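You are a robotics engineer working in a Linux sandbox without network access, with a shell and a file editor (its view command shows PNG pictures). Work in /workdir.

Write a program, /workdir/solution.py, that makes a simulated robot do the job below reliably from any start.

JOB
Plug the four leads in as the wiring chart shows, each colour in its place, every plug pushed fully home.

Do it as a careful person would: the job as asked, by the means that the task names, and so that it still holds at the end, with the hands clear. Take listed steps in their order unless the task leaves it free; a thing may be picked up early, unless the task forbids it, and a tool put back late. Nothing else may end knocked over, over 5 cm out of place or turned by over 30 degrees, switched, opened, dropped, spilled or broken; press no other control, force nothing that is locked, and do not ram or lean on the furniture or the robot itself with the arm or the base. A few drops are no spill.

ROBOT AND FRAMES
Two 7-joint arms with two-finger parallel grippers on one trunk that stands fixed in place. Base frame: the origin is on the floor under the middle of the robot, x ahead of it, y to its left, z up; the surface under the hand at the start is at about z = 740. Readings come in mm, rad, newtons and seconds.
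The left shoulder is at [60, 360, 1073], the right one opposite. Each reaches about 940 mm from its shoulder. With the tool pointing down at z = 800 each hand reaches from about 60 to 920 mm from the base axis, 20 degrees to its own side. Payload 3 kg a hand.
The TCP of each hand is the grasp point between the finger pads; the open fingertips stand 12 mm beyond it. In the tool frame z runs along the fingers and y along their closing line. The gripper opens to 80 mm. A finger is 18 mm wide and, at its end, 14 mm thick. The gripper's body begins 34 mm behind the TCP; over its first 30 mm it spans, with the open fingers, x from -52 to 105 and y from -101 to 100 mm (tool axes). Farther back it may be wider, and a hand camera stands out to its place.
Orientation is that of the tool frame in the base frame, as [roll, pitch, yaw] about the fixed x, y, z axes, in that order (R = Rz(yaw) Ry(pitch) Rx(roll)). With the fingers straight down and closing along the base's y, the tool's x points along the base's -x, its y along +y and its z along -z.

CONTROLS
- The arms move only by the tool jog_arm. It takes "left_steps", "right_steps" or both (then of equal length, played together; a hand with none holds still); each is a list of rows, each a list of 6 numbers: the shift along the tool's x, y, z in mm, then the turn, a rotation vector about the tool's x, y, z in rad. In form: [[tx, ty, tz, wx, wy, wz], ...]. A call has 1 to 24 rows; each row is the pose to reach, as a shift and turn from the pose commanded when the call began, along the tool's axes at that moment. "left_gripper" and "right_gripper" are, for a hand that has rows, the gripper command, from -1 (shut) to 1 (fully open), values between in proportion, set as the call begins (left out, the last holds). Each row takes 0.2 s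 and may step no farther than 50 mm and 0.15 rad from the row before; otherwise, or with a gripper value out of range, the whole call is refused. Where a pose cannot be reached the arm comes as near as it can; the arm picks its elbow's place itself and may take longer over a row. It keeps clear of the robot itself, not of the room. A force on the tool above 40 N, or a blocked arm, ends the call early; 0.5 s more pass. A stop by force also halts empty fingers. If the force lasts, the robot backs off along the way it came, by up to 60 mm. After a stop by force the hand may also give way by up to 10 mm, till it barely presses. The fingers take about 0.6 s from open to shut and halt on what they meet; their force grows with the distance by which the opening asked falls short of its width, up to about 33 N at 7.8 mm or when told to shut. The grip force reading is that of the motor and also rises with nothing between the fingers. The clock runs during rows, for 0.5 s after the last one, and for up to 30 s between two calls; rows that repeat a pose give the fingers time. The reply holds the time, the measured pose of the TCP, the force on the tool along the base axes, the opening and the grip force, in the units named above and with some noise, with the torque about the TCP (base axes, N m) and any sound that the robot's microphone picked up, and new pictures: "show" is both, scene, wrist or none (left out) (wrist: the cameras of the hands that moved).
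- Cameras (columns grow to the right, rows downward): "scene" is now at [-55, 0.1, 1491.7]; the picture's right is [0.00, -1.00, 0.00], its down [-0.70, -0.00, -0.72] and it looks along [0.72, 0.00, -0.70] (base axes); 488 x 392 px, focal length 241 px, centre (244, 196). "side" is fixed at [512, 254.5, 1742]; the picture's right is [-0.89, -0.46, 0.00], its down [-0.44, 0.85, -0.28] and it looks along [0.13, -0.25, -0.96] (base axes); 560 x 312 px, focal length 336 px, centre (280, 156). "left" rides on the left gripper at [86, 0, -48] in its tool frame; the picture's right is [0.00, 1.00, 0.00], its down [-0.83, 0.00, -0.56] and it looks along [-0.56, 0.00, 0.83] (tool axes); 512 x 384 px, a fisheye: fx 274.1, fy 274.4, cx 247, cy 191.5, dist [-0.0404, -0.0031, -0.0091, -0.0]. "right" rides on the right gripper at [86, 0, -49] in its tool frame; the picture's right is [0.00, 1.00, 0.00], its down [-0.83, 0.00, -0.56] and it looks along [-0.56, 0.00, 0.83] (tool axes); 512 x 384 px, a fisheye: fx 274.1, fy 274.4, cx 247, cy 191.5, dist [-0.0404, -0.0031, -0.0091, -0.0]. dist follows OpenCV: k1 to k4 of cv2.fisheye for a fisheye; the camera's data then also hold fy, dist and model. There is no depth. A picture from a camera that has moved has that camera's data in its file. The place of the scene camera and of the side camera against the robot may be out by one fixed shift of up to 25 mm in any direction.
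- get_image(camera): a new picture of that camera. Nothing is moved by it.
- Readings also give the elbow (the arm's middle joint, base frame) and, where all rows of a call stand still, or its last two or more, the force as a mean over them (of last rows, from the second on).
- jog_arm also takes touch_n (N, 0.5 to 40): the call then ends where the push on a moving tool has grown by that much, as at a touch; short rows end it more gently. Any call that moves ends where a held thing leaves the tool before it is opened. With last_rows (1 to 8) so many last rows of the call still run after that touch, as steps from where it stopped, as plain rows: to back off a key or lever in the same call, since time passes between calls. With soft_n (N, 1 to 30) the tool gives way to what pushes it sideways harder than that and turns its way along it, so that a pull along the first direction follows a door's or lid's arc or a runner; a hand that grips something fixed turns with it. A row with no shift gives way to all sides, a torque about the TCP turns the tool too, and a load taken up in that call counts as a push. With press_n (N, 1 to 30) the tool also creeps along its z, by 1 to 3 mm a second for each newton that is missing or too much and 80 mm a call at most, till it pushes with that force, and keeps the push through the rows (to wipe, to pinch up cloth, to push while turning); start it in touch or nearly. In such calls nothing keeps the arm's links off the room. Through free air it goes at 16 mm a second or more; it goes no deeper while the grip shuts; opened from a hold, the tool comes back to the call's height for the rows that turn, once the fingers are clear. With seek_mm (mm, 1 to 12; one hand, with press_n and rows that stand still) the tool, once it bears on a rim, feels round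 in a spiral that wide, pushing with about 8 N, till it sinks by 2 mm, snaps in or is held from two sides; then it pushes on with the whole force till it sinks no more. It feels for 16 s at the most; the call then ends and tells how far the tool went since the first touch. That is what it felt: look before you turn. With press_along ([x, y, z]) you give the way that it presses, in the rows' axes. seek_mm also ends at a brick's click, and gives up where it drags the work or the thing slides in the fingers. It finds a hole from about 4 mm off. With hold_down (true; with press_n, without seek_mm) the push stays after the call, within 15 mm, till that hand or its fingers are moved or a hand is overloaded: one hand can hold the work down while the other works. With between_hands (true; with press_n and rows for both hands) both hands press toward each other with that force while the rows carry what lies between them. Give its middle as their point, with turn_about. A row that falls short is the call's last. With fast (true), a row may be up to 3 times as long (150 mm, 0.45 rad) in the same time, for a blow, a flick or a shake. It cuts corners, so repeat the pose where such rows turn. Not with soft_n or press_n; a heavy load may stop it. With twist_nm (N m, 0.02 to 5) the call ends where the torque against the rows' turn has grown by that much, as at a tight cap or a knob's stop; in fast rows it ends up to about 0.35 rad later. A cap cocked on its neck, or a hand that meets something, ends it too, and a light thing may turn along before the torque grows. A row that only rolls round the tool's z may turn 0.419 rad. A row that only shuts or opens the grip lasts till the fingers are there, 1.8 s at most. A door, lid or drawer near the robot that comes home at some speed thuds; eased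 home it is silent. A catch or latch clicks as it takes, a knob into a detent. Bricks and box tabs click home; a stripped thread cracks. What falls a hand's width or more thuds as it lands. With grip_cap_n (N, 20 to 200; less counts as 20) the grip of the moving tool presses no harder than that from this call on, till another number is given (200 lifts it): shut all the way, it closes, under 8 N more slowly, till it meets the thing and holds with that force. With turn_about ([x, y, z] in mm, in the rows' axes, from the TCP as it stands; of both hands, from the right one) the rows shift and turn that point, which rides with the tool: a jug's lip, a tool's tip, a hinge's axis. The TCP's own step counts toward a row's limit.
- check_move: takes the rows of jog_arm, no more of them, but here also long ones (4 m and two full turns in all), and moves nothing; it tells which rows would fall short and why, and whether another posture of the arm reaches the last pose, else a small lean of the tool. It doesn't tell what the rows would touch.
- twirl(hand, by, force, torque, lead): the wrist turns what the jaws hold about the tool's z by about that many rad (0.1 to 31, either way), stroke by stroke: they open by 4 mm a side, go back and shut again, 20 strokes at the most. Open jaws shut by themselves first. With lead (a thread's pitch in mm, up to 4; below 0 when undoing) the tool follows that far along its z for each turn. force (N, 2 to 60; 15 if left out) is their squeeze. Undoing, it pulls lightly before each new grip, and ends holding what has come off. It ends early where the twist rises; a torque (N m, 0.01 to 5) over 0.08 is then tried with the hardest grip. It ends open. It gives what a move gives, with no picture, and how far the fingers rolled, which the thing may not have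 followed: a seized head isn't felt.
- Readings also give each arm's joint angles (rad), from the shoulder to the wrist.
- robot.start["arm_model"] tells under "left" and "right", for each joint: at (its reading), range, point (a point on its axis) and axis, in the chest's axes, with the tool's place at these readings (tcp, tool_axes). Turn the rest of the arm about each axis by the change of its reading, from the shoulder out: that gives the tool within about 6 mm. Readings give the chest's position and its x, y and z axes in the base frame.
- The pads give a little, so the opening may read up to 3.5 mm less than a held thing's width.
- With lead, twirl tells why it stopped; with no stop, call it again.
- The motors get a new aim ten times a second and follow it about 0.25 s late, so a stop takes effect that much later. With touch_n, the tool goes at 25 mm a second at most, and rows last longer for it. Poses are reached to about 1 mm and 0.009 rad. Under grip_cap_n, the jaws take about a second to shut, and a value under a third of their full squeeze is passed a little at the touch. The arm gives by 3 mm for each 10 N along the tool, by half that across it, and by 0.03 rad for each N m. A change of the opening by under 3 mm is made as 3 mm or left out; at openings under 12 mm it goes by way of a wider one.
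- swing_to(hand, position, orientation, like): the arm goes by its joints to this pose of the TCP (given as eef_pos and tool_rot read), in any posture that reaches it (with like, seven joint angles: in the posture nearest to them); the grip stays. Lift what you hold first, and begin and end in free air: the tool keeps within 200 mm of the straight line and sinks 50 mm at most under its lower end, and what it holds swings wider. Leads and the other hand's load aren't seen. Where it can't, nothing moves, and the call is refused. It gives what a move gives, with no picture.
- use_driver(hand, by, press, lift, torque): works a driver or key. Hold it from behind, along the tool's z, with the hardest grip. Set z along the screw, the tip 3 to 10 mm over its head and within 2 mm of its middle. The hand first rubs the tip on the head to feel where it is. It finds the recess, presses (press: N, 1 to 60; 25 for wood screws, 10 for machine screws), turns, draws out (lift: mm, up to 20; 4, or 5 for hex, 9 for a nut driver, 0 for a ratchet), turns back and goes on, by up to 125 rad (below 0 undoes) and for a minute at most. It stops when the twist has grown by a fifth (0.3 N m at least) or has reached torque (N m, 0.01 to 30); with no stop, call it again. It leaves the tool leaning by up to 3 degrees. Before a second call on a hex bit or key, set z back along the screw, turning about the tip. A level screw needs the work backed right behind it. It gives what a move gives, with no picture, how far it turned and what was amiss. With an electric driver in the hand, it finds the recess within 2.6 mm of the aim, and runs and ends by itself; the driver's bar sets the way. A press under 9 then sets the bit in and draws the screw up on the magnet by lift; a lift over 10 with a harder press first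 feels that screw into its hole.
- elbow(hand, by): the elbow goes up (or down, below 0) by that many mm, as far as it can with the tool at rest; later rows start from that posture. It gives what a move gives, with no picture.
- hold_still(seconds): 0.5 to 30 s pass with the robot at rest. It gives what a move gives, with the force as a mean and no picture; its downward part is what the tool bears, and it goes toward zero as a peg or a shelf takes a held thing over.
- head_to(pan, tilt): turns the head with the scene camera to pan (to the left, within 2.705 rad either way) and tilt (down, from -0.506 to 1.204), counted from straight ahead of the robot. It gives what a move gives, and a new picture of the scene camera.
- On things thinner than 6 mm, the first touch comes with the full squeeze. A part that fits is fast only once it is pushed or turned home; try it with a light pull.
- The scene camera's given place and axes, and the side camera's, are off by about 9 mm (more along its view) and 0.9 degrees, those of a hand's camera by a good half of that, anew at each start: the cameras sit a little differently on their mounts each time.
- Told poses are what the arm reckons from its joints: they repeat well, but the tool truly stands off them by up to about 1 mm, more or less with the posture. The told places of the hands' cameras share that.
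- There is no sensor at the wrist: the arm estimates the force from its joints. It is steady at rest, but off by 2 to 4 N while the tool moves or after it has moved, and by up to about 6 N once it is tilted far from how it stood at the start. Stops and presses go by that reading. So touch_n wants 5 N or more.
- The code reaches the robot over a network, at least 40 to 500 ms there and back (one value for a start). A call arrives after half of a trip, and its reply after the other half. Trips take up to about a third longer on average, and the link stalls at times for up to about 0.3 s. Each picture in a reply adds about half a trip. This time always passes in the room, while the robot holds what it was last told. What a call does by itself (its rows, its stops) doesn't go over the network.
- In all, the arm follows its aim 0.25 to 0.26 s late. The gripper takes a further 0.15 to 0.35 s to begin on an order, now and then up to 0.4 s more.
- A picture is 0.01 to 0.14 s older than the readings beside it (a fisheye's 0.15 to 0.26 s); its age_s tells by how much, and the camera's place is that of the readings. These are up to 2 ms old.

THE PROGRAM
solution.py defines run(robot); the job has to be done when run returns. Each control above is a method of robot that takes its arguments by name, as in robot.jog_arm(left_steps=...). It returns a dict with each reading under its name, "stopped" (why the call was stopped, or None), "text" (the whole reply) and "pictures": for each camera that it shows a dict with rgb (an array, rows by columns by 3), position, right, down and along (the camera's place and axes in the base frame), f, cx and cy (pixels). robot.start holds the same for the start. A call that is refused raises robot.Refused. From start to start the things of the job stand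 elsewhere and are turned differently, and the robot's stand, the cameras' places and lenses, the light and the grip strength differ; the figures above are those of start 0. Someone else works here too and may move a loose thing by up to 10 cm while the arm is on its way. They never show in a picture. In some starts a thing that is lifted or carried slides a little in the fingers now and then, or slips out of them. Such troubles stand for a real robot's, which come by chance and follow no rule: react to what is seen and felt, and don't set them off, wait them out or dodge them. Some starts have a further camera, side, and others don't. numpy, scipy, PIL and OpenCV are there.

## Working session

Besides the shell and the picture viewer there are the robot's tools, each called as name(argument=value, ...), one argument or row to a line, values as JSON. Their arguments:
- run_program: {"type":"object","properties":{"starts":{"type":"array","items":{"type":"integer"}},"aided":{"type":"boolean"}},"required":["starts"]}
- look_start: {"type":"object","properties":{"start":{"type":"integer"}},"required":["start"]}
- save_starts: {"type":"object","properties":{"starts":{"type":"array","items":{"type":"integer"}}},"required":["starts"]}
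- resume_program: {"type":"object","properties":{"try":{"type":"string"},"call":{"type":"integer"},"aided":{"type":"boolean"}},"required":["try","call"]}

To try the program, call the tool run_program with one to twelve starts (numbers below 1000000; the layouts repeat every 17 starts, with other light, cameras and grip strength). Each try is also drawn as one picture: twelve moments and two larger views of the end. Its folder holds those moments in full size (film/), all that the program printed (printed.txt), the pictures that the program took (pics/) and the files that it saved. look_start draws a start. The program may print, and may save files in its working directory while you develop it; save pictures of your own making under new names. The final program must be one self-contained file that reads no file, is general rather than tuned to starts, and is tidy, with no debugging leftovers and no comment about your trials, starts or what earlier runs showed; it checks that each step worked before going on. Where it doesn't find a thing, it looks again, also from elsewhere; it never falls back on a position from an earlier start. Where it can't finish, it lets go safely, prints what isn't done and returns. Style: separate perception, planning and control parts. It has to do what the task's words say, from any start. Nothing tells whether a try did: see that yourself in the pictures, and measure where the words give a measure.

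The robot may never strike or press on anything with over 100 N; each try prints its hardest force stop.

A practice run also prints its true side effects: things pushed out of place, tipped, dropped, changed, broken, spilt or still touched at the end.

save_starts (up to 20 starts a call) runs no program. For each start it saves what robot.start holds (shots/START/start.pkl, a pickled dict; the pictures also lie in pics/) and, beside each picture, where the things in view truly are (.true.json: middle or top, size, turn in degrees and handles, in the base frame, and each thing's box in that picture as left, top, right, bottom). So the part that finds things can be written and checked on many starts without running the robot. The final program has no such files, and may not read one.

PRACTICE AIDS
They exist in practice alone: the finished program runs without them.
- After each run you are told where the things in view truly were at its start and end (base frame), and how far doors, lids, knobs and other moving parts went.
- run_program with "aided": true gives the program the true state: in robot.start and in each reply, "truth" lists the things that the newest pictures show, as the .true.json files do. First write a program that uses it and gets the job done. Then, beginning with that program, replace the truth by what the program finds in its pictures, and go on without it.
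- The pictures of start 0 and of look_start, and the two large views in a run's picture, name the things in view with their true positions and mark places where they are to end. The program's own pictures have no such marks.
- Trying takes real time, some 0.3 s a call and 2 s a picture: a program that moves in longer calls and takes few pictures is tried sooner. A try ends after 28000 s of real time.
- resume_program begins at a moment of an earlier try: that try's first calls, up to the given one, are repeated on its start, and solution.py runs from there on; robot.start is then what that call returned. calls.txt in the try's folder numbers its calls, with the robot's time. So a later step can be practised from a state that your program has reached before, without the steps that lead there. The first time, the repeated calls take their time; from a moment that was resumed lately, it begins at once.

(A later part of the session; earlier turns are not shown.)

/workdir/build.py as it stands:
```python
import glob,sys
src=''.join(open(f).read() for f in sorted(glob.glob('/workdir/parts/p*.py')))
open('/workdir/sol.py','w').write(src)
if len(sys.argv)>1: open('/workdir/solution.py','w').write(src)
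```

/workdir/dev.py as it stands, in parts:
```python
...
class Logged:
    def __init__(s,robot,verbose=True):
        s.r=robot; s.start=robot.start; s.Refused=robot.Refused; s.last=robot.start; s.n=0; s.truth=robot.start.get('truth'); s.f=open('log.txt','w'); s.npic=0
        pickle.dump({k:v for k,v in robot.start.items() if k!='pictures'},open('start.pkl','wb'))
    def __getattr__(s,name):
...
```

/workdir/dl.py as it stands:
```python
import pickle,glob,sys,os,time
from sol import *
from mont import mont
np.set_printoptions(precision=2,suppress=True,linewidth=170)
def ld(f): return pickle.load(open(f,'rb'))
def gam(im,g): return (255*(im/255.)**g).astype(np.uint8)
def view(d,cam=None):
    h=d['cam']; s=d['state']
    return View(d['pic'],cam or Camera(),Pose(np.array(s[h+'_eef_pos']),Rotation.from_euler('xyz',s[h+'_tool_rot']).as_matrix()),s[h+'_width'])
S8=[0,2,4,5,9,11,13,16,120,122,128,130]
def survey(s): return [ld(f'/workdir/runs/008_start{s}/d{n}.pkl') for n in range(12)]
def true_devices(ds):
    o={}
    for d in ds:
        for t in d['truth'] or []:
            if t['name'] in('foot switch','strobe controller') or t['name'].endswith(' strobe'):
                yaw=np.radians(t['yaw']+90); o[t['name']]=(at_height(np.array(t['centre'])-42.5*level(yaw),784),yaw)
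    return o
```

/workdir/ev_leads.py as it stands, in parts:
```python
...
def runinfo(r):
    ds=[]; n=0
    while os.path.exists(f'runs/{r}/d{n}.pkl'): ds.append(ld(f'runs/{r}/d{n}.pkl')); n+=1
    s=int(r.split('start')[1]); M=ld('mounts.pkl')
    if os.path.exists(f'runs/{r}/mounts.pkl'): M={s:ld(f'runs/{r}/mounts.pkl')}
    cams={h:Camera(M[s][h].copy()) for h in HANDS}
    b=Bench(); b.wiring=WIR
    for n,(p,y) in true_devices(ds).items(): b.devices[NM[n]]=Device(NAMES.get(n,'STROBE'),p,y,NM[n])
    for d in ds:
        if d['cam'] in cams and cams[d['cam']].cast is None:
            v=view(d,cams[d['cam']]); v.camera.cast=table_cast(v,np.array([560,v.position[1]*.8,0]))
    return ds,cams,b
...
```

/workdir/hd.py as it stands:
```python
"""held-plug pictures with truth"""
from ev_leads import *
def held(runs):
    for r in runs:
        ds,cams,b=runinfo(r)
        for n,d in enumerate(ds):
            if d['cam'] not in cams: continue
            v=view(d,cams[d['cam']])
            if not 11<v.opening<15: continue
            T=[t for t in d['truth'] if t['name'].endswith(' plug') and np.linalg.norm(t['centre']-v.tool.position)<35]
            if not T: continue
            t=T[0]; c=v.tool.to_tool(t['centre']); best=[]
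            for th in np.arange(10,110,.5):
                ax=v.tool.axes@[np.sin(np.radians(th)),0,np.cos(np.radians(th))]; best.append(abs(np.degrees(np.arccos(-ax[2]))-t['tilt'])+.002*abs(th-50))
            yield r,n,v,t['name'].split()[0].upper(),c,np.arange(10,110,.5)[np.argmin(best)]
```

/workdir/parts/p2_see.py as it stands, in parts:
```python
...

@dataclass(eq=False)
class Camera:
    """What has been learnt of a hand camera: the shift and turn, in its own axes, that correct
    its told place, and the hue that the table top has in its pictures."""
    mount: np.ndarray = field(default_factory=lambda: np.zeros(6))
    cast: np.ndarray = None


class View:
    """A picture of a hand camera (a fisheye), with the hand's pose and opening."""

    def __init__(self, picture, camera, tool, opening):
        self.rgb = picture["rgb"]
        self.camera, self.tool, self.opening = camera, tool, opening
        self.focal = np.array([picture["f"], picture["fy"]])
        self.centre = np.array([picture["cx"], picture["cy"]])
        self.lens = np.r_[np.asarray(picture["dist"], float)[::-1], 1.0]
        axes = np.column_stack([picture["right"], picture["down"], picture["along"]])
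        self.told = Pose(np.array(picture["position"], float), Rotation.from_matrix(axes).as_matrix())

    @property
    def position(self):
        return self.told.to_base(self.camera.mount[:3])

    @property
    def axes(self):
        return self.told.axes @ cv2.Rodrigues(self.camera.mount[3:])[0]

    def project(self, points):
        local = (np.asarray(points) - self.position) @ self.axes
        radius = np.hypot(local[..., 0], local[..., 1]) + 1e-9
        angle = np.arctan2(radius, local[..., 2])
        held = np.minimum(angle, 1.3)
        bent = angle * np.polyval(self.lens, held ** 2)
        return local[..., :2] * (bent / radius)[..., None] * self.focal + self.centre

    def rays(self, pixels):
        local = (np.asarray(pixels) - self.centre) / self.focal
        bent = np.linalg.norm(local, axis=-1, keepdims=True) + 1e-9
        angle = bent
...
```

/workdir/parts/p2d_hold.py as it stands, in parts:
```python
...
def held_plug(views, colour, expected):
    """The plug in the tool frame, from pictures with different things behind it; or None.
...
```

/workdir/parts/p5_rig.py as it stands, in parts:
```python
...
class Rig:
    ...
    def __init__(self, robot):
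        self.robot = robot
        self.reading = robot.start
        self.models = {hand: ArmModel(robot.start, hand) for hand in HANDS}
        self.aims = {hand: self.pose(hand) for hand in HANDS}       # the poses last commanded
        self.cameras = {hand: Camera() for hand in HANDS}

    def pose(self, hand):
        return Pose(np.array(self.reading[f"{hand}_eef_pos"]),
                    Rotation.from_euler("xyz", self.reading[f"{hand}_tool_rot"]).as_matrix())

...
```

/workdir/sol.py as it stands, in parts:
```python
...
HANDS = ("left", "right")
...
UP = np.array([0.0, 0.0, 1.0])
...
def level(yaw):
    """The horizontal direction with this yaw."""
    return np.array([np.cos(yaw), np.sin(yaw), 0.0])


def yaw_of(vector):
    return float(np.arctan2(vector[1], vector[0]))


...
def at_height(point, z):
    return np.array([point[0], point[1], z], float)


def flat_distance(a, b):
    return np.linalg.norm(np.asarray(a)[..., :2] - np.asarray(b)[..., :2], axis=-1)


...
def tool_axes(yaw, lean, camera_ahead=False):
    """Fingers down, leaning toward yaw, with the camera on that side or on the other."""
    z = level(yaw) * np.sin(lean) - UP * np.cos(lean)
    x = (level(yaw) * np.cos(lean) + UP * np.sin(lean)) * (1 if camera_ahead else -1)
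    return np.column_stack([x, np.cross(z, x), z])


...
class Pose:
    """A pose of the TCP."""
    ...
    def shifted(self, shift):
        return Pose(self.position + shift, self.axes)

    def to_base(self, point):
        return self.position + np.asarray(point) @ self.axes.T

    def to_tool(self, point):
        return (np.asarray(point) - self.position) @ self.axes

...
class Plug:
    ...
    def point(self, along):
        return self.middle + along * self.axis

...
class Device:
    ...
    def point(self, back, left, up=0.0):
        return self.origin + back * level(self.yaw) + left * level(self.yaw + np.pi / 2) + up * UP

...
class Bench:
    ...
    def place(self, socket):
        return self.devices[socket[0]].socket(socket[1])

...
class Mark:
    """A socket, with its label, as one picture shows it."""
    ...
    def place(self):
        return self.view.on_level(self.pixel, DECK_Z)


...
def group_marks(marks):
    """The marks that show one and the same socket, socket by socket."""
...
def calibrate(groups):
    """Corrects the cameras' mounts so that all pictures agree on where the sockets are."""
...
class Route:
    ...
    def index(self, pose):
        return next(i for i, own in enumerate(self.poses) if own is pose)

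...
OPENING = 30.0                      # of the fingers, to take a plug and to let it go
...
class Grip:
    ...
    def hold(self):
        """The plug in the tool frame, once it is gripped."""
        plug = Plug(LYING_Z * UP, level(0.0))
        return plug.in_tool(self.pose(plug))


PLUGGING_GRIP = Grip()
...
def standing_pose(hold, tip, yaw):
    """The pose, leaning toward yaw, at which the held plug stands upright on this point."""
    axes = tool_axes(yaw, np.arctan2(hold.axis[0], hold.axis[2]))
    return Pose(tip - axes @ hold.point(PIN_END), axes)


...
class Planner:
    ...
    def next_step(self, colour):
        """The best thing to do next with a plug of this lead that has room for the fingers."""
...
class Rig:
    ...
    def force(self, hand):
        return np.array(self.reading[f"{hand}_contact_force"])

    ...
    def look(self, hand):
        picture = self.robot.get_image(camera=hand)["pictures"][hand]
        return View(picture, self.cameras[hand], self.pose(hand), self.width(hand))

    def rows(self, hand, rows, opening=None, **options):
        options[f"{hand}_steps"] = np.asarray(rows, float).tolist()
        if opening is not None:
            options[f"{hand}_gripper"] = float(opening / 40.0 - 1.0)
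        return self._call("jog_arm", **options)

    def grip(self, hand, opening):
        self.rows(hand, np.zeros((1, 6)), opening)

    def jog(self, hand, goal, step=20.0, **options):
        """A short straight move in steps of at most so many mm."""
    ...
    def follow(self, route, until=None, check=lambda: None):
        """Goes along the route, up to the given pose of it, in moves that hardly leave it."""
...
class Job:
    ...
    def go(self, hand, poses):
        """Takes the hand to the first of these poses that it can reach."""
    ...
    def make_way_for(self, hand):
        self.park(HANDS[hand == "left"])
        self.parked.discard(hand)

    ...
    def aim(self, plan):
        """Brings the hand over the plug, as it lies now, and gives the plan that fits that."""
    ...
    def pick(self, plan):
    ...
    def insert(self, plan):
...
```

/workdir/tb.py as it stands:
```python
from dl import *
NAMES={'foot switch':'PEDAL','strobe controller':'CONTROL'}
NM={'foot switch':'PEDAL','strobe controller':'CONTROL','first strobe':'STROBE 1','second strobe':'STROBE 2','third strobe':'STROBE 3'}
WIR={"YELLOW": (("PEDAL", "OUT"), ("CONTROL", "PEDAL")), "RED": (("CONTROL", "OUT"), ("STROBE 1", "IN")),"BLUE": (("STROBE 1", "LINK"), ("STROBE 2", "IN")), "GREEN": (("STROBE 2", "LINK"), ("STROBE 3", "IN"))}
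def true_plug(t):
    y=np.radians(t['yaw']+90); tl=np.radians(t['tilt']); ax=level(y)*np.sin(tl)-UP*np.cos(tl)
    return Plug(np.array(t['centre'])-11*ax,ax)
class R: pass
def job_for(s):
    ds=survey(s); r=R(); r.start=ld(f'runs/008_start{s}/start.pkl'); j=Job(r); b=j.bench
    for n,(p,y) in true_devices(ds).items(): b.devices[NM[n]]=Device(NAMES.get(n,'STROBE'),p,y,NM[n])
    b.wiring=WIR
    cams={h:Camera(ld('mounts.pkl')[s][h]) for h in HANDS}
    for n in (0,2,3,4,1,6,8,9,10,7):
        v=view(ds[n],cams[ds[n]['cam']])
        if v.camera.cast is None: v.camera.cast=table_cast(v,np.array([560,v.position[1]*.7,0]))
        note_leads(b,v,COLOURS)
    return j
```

```bash
cd /workdir && python3 - <<'E'
p='parts/p2_see.py'; s=open(p).read()
a=s.index('@dataclass(eq=False)\nclass Camera'); b=s.index('    def project(')
s=s[:a]+'''class Camera:
    """A hand camera: its told pose in the tool frame, the shift and turn in its own axes that
    correct that, and the hue that the table top has in its pictures."""

    def __init__(self, picture, tool):
        axes = np.column_stack([picture["right"], picture["down"], picture["along"]])
        self.told = Pose(tool.to_tool(picture["position"]), Rotation.from_matrix(tool.axes.T @ axes).as_matrix())
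        self.mount = np.zeros(6)
        self.cast = None

    @property
    def position(self):
        return self.told.to_base(self.mount[:3])

    @property
    def axes(self):
        return self.told.axes @ cv2.Rodrigues(self.mount[3:])[0]


class View:
    """A picture of a hand camera (a fisheye), with the hand's pose and opening."""

    def __init__(self, picture, camera, tool, opening):
        self.rgb = picture["rgb"]
        self.camera, self.tool, self.opening = camera, tool, opening
        self.focal = np.array([picture["f"], picture["fy"]])
        self.centre = np.array([picture["cx"], picture["cy"]])
        self.lens = np.r_[np.asarray(picture["dist"], float)[::-1], 1.0]

    @property
    def position(self):
        return self.tool.to_base(self.camera.position)

    @property
    def axes(self):
        return self.tool.axes @ self.camera.axes

'''+s[b:]
open(p,'w').write(s)
p='parts/p5_rig.py'; s=open(p).read()
s=s.replace("{hand: Camera() for hand in HANDS}","{hand: Camera(robot.start[\"pictures\"][hand], self.pose(hand)) for hand in HANDS}")
open(p,'w').write(s)
p='dl.py'; s=open(p).read()
a=s.index('def view('); b=s.index('S8=')
s=s[:a]+'''def tool(d):
    h=d['cam']; s=d['state']
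    return Pose(np.array(s[h+'_eef_pos']),Rotation.from_euler('xyz',s[h+'_tool_rot']).as_matrix())
def camera(d): return Camera(d['pic'],tool(d))
def view(d,cam=None): return View(d['pic'],cam or camera(d),tool(d),d['state'][d['cam']+'_width'])
def cameras(ds): return {h:camera(next(d for d in ds if d['cam']==h)) for h in HANDS}
'''+s[b:]
open(p,'w').write(s)
p='dev.py'; s=open(p).read()
s=s.replace("{k:v for k,v in robot.start.items() if k!='pictures'}","{k:({c:{a:b for a,b in p.items() if a!='rgb'} for c,p in v.items()} if k=='pictures' else v) for k,v in robot.start.items()}")
open(p,'w').write(s)
E
python3 build.py; cat > t_ba2.py <<'E'
from dl import *
def true_sockets(ds):
    o=[]
    for n,(p,y) in true_devices(ds).items():
        for l in ([0] if n=='foot switch' else [40,-40]): o.append(p+l*level(y+np.pi/2))
    return np.array(o)
R,ALL=ld('marks.pkl'); MO={}; AE=[]
for s in S8:
    ds=survey(s); T=true_sockets(ds); C=cameras(ds); marks=[]
    for n,d in enumerate(ds):
        v=view(d,C[d['cam']])
        marks+=[Mark(l,v,px,yaw,sc) for l,px,yaw,sc,ro in ALL[s,n] if sc>.68]
    G=group_marks(marks); calibrate(G)
    P=[np.median([m.place for m in g],0) for g in G]
    r=[np.linalg.norm(m.view.project(p)-m.pixel) for g,p in zip(G,P) for m in g]
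    E=np.array([p-T[np.argmin(flat_distance(T,p))] for p in P])[:,:2]; AE+=list(E); MO[s]={h:C[h].mount for h in HANDS}
    print(s,len(marks),len(P),'res',np.percentile(r,[50,90,100]),'mean',E.mean(0),'max',np.abs(E).max(0),*[f"{h[0]} {C[h].mount[:3].round(1)} {np.degrees(C[h].mount[3:]).round(1)}" for h in HANDS])
print(np.std(AE,0),np.abs(AE).max(0)); pickle.dump(MO,open('mounts.pkl','wb'))
E
cp mounts.pkl mounts_old.pkl; python3 t_ba2.py
```

```text
0 66 9 res [0.33 0.65 0.95] mean [ 0.08 -0.63] max [1.24 0.99] l [-0.7  5.3 -2.7] [-0.  -0.4  0.2] r [-0.5  5.1 -7. ] [ 0.  -0.2 -0.1]
2 66 9 res [0.28 0.47 0.58] mean [ 1.2  -0.47] max [1.65 0.95] l [-0.1 -0.9 10.9] [-0.4 -0.2  0.8] r [ 2.1  1.4 -0.2] [-0.1 -0.   0.2]
4 60 9 res [0.42 0.87 1.23] mean [0.36 0.07] max [0.96 1.01] l [-1.2  5.4 -0.4] [-0.3  0.2 -0. ] r [ 3.6 -1.5  4.5] [ 0.3 -0.3 -0.1]
5 61 9 res [0.5  1.24 1.72] mean [0.24 0.64] max [0.69 1.49] l [ 0.5 -4.4  5.7] [-0.2  0.9  0.1] r [2.7 5.5 8. ] [-0.3  0.3  0.1]
9 65 9 res [0.21 0.44 0.7 ] mean [ 0.29 -0.17] max [0.89 0.88] l [  5.1   2.4 -14.2] [0.1 0.4 0.4] r [-5.9  2.7  1. ] [-0.3 -0.2 -0.1]
11 61 9 res [0.31 0.64 0.91] mean [-0.08 -1.71] max [1.25 3.16] l [ 2.3  1.2 -0.7] [ 0.   0.5 -0. ] r [ 5.5 -3.7  1.6] [ 0.1 -0.5  0.6]
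13 58 9 res [0.37 0.62 0.93] mean [0.25 0.35] max [0.83 2.17] l [ 4.   3.1 -1.7] [-0.1  0.  -0.2] r [ 0.3 -2.8 -4.6] [ 0.   0.5 -0.4]
16 64 9 res [0.37 0.81 1.42] mean [ 0.6  -0.43] max [2.45 1.24] l [2.8 3.2 8.3] [ 0.5  0.5 -0.1] r [ 2.  -0.6  3.5] [-0.3  0.2 -0.1]
120 64 9 res [0.2  0.42 0.69] mean [-0.03 -0.52] max [0.49 1.18] l [ 1.9  2.5 14.6] [0.5 0.2 0.1] r [ 2.6  5.9 -3.7] [ 0.3 -0.   0.2]
122 67 9 res [0.34 0.78 0.96] mean [0.31 0.22] max [1.07 0.8 ] l [ 7.2 -2.2  0.1] [-0.1 -0.2  0.5] r [-0.1 -1.5  6.9] [ 0.2 -0.7  0.1]
128 65 9 res [0.37 0.85 1.28] mean [-0.4   0.59] max [1.06 2.09] l [ 3.9  2.2 -5. ] [0.4 0.2 0.1] r [ 2.3 -2.7 -1.5] [0.1 0.1 0.2]
130 63 9 res [0.32 0.57 0.64] mean [ 0.13 -0.16] max [1.04 0.87] l [ 2.  -5.  -3.7] [-0.  -0.3 -0.4] r [-2.8 -1.4  6.7] [-0.2  0.1  0.2]
[0.68 0.89] [2.45 3.16]
```

```bash
cd /workdir && python3 - <<'E'
p='ev_leads.py'; s=open(p).read()
s=s.replace("cams={h:Camera(M[s][h].copy()) for h in HANDS}","cams=cameras(ds)\n    for h in HANDS: cams[h].mount=M[s][h].copy()")
open(p,'w').write(s)
p='tb.py'; s=open(p).read()
s=s.replace("r.start=ld(f'runs/008_start{s}/start.pkl');","r.start=ld(f'runs/008_start{s}/start.pkl'); r.start['pictures']={h:ds[0]['pic'] for h in HANDS};")
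s=s.replace("cams={h:Camera(ld('mounts.pkl')[s][h]) for h in HANDS}","cams=cameras(ds)\n    for h in HANDS: cams[h].mount=ld('mounts.pkl')[s][h]")
open(p,'w').write(s)
E
cat > /tmp/c.py <<'E'
import sys; sys.path.insert(0,'/workdir')
from hd import *
from scipy.interpolate import CubicSpline
from scipy.ndimage import gaussian_filter1d
exec(open('parts/p2d_hold.py').read())
H=PLUGGING_GRIP.hold(); N=np.cross([0,1,0],H.axis)
for r,n,v,c,cen,th in held(['014_start0','014_start5','014_start9','009_start0','009_start5','009_start16']):
    if v.tool.position[2]<850 and v.tool.position[2]>770 or th>60 or v.axes[2,2]>-.6: continue
    o=held_plug([v],c,H)
    if o is None: print(r,n,None); continue
    s,line,eye=o
    print(r[:3]+r[9:],n,c[0],'z%d'%v.tool.position[2],'th',th,'cen %.1f %.1f %.1f'%((cen-H.point(11))@H.axis,(cen-H.middle)@N,cen[1]),'| b %.2f ab %.2f bd %.2f'%(s[1],s[1]-s[0],s[2]-s[1]),'line',np.round([line[0]*57,line[1]],1),'eye %.1f %.1f'%((eye-H.middle)@H.axis,(eye-H.middle)@N))
E
python3 /tmp/c.py; python3 ev_leads.py 014_start0 014_start5 014_start9 008_start{2,4,11} | head -4
```

```text
0140 14 G z755 th 45.0 cen 1.9 0.9 0.0 | b 13.23 ab 30.25 bd 35.32 line [-0.6  1.6] eye 15.9 110.6
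0140 15 G z860 th 45.0 cen 1.7 1.0 0.0 | b 13.23 ab 30.22 bd 35.26 line [-0.4  1.5] eye 15.9 110.6
0140 33 Y z756 th 45.0 cen -3.3 -0.8 -0.9 | b 11.20 ab 24.72 bd 36.32 line [-0.1  0.8] eye 15.7 107.5
0140 34 Y z861 th 45.0 cen -3.3 -0.4 -0.1 | b 11.20 ab 25.22 bd 36.18 line [-0.2  0.7] eye 15.7 107.5
0140 45 R z755 th 45.0 cen 0.5 1.8 0.2 | b 12.55 ab 27.07 bd 35.44 line [-0.8  1.4] eye 15.9 110.6
0140 46 R z860 th 46.0 cen 0.6 1.1 0.3 | b 12.38 ab 29.96 bd 35.68 line [-0.4  1.5] eye 15.9 110.6
0145 12 G z755 th 45.0 cen -0.2 0.9 -0.1 | b 13.47 ab 31.01 bd 35.98 line [0.  1.7] eye 18.6 95.9
0145 13 G z860 th 45.0 cen 0.2 1.2 -0.4 | b 13.48 ab 31.03 bd 35.96 line [-0.1  1.7] eye 18.6 95.9
0145 24 Y z754 th 45.0 cen 1.9 2.7 0.6 | b 13.18 ab 28.82 bd 37.10 line [ 1.  -3.2] eye 26.6 100.2
0145 25 Y z860 th 45.0 cen 1.3 2.3 1.2 | b 13.17 ab 28.67 bd 37.00 line [ 1.  -3.3] eye 26.6 100.2
0145 34 R z754 th 45.0 cen 0.7 2.1 -0.5 | b 13.51 ab 26.51 bd 36.06 line [0.2 1.6] eye 18.6 95.9
0145 35 R z860 th 45.0 cen 0.0 1.0 -0.3 | b 13.53 ab 25.80 bd 32.04 line [0.4 1.6] eye 18.6 95.9
0149 12 G z755 th 45.0 cen 2.0 0.7 -0.3 | b 14.83 ab 30.31 bd 35.48 line [-0.9  1. ] eye 20.1 103.4
0149 13 G z861 th 49.0 cen 2.0 1.7 -0.5 | b 14.34 ab 29.76 bd 36.76 line [-0.4  0.9] eye 20.1 103.4
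0149 33 Y z755 th 45.0 cen 0.6 0.8 0.1 | b 15.13 ab 30.62 bd 35.76 line [ 0.8 -0.1] eye 18.0 116.2
0149 34 Y z860 th 45.0 cen 0.8 1.4 0.2 | b 15.14 ab 30.59 bd 35.42 line [ 0.9 -0.1] eye 18.0 116.2
0149 47 R z755 th 46.0 cen 2.1 1.7 -0.3 | b 16.40 ab 30.92 bd 35.92 line [ 0.8 -0.2] eye 18.0 116.2
0149 48 R z860 th 46.0 cen 1.9 1.4 0.4 | b 16.38 ab 30.83 bd 35.86 line [ 1.1 -0.2] eye 18.0 116.2
0090 12 Y z757 th 45.0 cen -3.1 -1.2 -0.2 | b 11.21 ab 25.73 bd 35.98 line [-0.   0.9] eye 15.3 107.0
0090 13 Y z1104 th 46.0 cen -1.9 -0.0 0.9 | b 11.18 ab 30.94 bd 36.14 line [-0.4  0.9] eye 15.3 107.0
0095 12 Y z754 th 45.0 cen 0.3 1.5 1.2 | b 12.00 ab 27.77 bd 37.08 line [ 0.9 -3.6] eye 26.7 100.4
0095 13 Y z1104 th 45.0 cen 0.3 2.1 -0.4 | b 11.97 ab 31.53 bd 37.24 line [ 0.1 -3.5] eye 26.7 100.4
00916 12 Y z755 th 45.0 cen 0.6 0.8 0.2 | b 16.25 ab 30.86 bd 35.78 line [ 0.4 -0.1] eye 21.8 97.5
00916 13 Y z1105 th 45.0 cen 0.8 0.9 -0.2 | b 16.24 ab 24.01 bd 35.90 line [ 0.7 -0.1] eye 21.8 97.5
found 301 miss 5 false 0
0 20 mean [-1.34  0.07 -0.06] sd [0.88 1.03 0.77] max [2.68 3.22 1.43]
220 90 mean [-1.1  -0.04  0.21] sd [1.64 1.29 3.06] max [ 6.5   4.41 20.23]
350 191 mean [-1.37 -0.57 -0.28] sd [1.62 1.28 3.56] max [ 6.29  5.04 14.93]
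```

```bash
cd /workdir && mv parts/p2d_hold.py p2d_hold_draft.py && python3 build.py
cat > solution.py <<'E'
import sys,time
sys.path.insert(0,'/workdir')
from ex import *
def run(robot):
    j=Job(Logged(robot)); L=j.rig.robot; rig=j.rig; j.survey(); c='GREEN'
    def T(): 
        return [(t['name'][:12],t['centre'],t['yaw'],t['tilt']) for t in L.truth if t['name'] in('second strobe','green plug','foot switch')]
    plan=j.aim(j.planner.next_step(c)); h=plan.hand; j.pick(plan); rig.follow(plan.route,plan.poses['hover'])
    hold=plan.grip.hold(); place=j.bench.place(plan.socket); yaw=yaw_of(plan.poses['seat'].axes[:,2])
    rig.jog(h,standing_pose(hold,place+6*UP,yaw)); r=rig.jog(h,standing_pose(hold,place-39*UP,yaw),step=2,touch_n=28); print(r['text'][-300:]); rig.look(h); print(T())
    for k in range(12):
        r=rig.rows(h,[np.r_[3*UP@rig.pose(h).axes,0,0,0]]); rig.look(h); print(rig.pose(h).position,rig.force(h),r['stopped'],'heard' in r['text'],T())
    rig.aims[h]=rig.pose(h); rig.jog(h,rig.pose(h).shifted(15*UP-80*level(0))); rig.grip(h,OPENING); rig.grip(h,0)
    h='left'; j.make_way_for(h); rig.grip(h,0); d=j.bench.devices['PEDAL']
    j.go(h,[Pose(at_height(d.point(-70,0),850),tool_axes(d.yaw,.6))]); rig.jog(h,Pose(at_height(d.point(-55,0),770),tool_axes(d.yaw,.6)))
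    r=rig.jog(h,Pose(at_height(d.point(-25,0),770),tool_axes(d.yaw,.6)),step=2,touch_n=15); print(rig.pose(h).position,rig.force(h),r['stopped']); rig.look(h); print(T())
E
```

```text
(no output)
```

run_program(
  starts=[5],
  aided=true,
)

```text
start 5: the program ran to its end; ended at 127 s after 92 calls; force stops 0; side effects: strobe tipped; strobe pedal is still touched; strobe green lead is still touched; picture: runs/015_start5/film.png
truly, at the start (base frame, mm): yellow lead middle [445.0, 171.0, 743.0]; yellow plug middle [531.0, 245.0, 747.0], turned -81.0 degrees; yellow plug middle [549.0, 126.0, 747.0], turned -81.0 degrees; red lead middle [526.0, -301.0, 743.0]; red plug middle [623.0, -243.0, 747.0], turned -91.0 degrees; red plug middle [620.0, -363.0, 747.0], turned -91.0 degrees; blue lead middle [479.0, 380.0, 743.0]; blue plug middle [575.0, 439.0, 747.0], turned -91.0 degrees; blue plug middle [574.0, 319.0, 747.0], turned -91.0 degrees; green lead middle [508.0, -14.0, 743.0]; green plug middle [621.0, -28.0, 747.0], turned -129.0 degrees; green plug middle [545.0, -121.0, 747.0], turned -129.0 degrees; second strobe middle [778.0, -96.0, 799.0], turned -91.0 degrees; third strobe middle [752.0, -283.0, 799.0], turned -91.0 degrees; first strobe middle [751.0, 72.0, 799.0], turned -89.0 degrees; strobe controller middle [744.0, 272.0, 762.0], turned -85.0 degrees
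truly, at the end (base frame, mm): yellow lead middle [445.0, 171.0, 743.0]; yellow plug middle [531.0, 245.0, 747.0], turned -81.0 degrees; yellow plug middle [549.0, 126.0, 747.0], turned -81.0 degrees; red lead middle [527.0, -468.0, 743.0]; red plug middle [615.0, -404.0, 747.0], turned -87.0 degrees; red plug middle [631.0, -517.0, 747.0], turned -86.0 degrees; blue lead middle [479.0, 380.0, 743.0]; blue plug middle [575.0, 439.0, 747.0], turned -91.0 degrees; blue plug middle [574.0, 319.0, 747.0], turned -91.0 degrees; green lead middle [290.0, -472.0, 1026.0]; green plug middle [223.0, -454.0, 897.0], turned -51.0 degrees; green plug middle [287.0, -530.0, 1043.0], turned 86.0 degrees; foot switch middle [798.0, 429.0, 768.0], turned -83.0 degrees; second strobe middle [319.0, -510.0, 996.0], turned -93.0 degrees; strobe controller middle [744.0, 272.0, 762.0], turned -85.0 degrees; first strobe middle [751.0, 72.0, 799.0], turned -89.0 degrees
, 0)]
[ 727.1 -137.2  806.7] [ 1.2  1.  10. ] None False [('green plug', [605.0, -161.0, 751.0], -69.0, 77), ('green plug', [734.0, -135.0, 792.0], 106.0, 1), ('second strob', [778.0, -96.0, 799.0], -91.0, 0)]
[ 727.1 -137.2  806.8] [2.  1.7 3.6] None False [('green plug', [605.0, -161.0, 751.0], -69.0, 77), ('green plug', [735.0, -135.0, 792.0], 106.0, 0), ('second strob', [778.0, -96.0, 799.0], -91.0, 0)]
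[ 727.2 -137.2  806.8] [ 2.8  2.5 -2.5] None False [('green plug', [605.0, -161.0, 751.0], -69.0, 77), ('green plug', [735.0, -135.0, 792.0], 106.0, 0), ('second strob', [778.0, -96.0, 799.0], -91.0, 0)]
[ 727.  -136.6  808.5] [ 3.5  3.2 -7.2] None False [('green plug', [607.0, -161.0, 752.0], -67.0, 76), ('green plug', [734.0, -134.0, 794.0], 106.0, 0), ('second strob', [779.0, -96.0, 800.0], -92.0, 1)]
[ 727.1 -136.5  811.8] [ 2.5  3.6 -9.3] None False [('green plug', [608.0, -162.0, 752.0], -67.0, 75), ('green plug', [734.0, -134.0, 797.0], 106.0, 1), ('second strob', [779.0, -96.0, 802.0], -92.0, 3)]
[ 727.4 -137.   814.4] [ 2.1  3.4 -9.8] None False [('green plug', [609.0, -162.0, 753.0], -66.0, 73), ('green plug', [734.0, -135.0, 800.0], 106.0, 2), ('second strob', [780.0, -96.0, 803.0], -92.0, 4)]
[ 727.1 -136.5  816.9] [ 2.3  4.3 -9.9] None False [('green plug', [610.0, -162.0, 754.0], -65.0, 72), ('green plug', [734.0, -134.0, 802.0], 105.0, 3), ('second strob', [779.0, -96.0, 805.0], -93.0, 5)]
[ 727.3 -136.6  821.1] [ 1.2  2.7 -9.6] None False [('green plug', [613.0, -164.0, 755.0], -63.0, 70), ('green plug', [734.0, -135.0, 806.0], 104.0, 4), ('second strob', [780.0, -97.0, 807.0], -93.0, 6)]
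[ 726.8 -137.2  824.1] [ 0.8  3.2 -9.7] None False [('green plug', [614.0, -164.0, 756.0], -61.0, 68), ('green plug', [733.0, -135.0, 809.0], 104.0, 6), ('second strob', [779.0, -98.0, 809.0], -94.0, 8)]
[ 727.2 -136.9  828.3] [ 2.1  3.2 -9.7] None False [('green plug', [618.0, -165.0, 757.0], -58.0, 67), ('green plug', [733.0, -135.0, 813.0], 103.0, 8), ('second strob', [779.0, -98.0, 811.0], -94.0, 10)]
[ 727.1 -136.5  831.1] [  1.4   3.6 -10.2] None False [('green plug', [622.0, -168.0, 758.0], -54.0, 65), ('green plug', [733.0, -134.0, 816.0], 103.0, 9), ('second strob', [779.0, -98.0, 813.0], -94.0, 11)]
[711.6 419.4 769.7] [-4.  -0.9 -0.9] None
[('green plug', [223.0, -454.0, 897.0], -51.0, 10), ('green plug', [287.0, -530.0, 1043.0], 86.0, 53), ('foot switch', [798.0, 429.0, 768.0], -83.0, 0), ('second strob', [319.0, -510.0, 996.0], -92.0, 56)]
```

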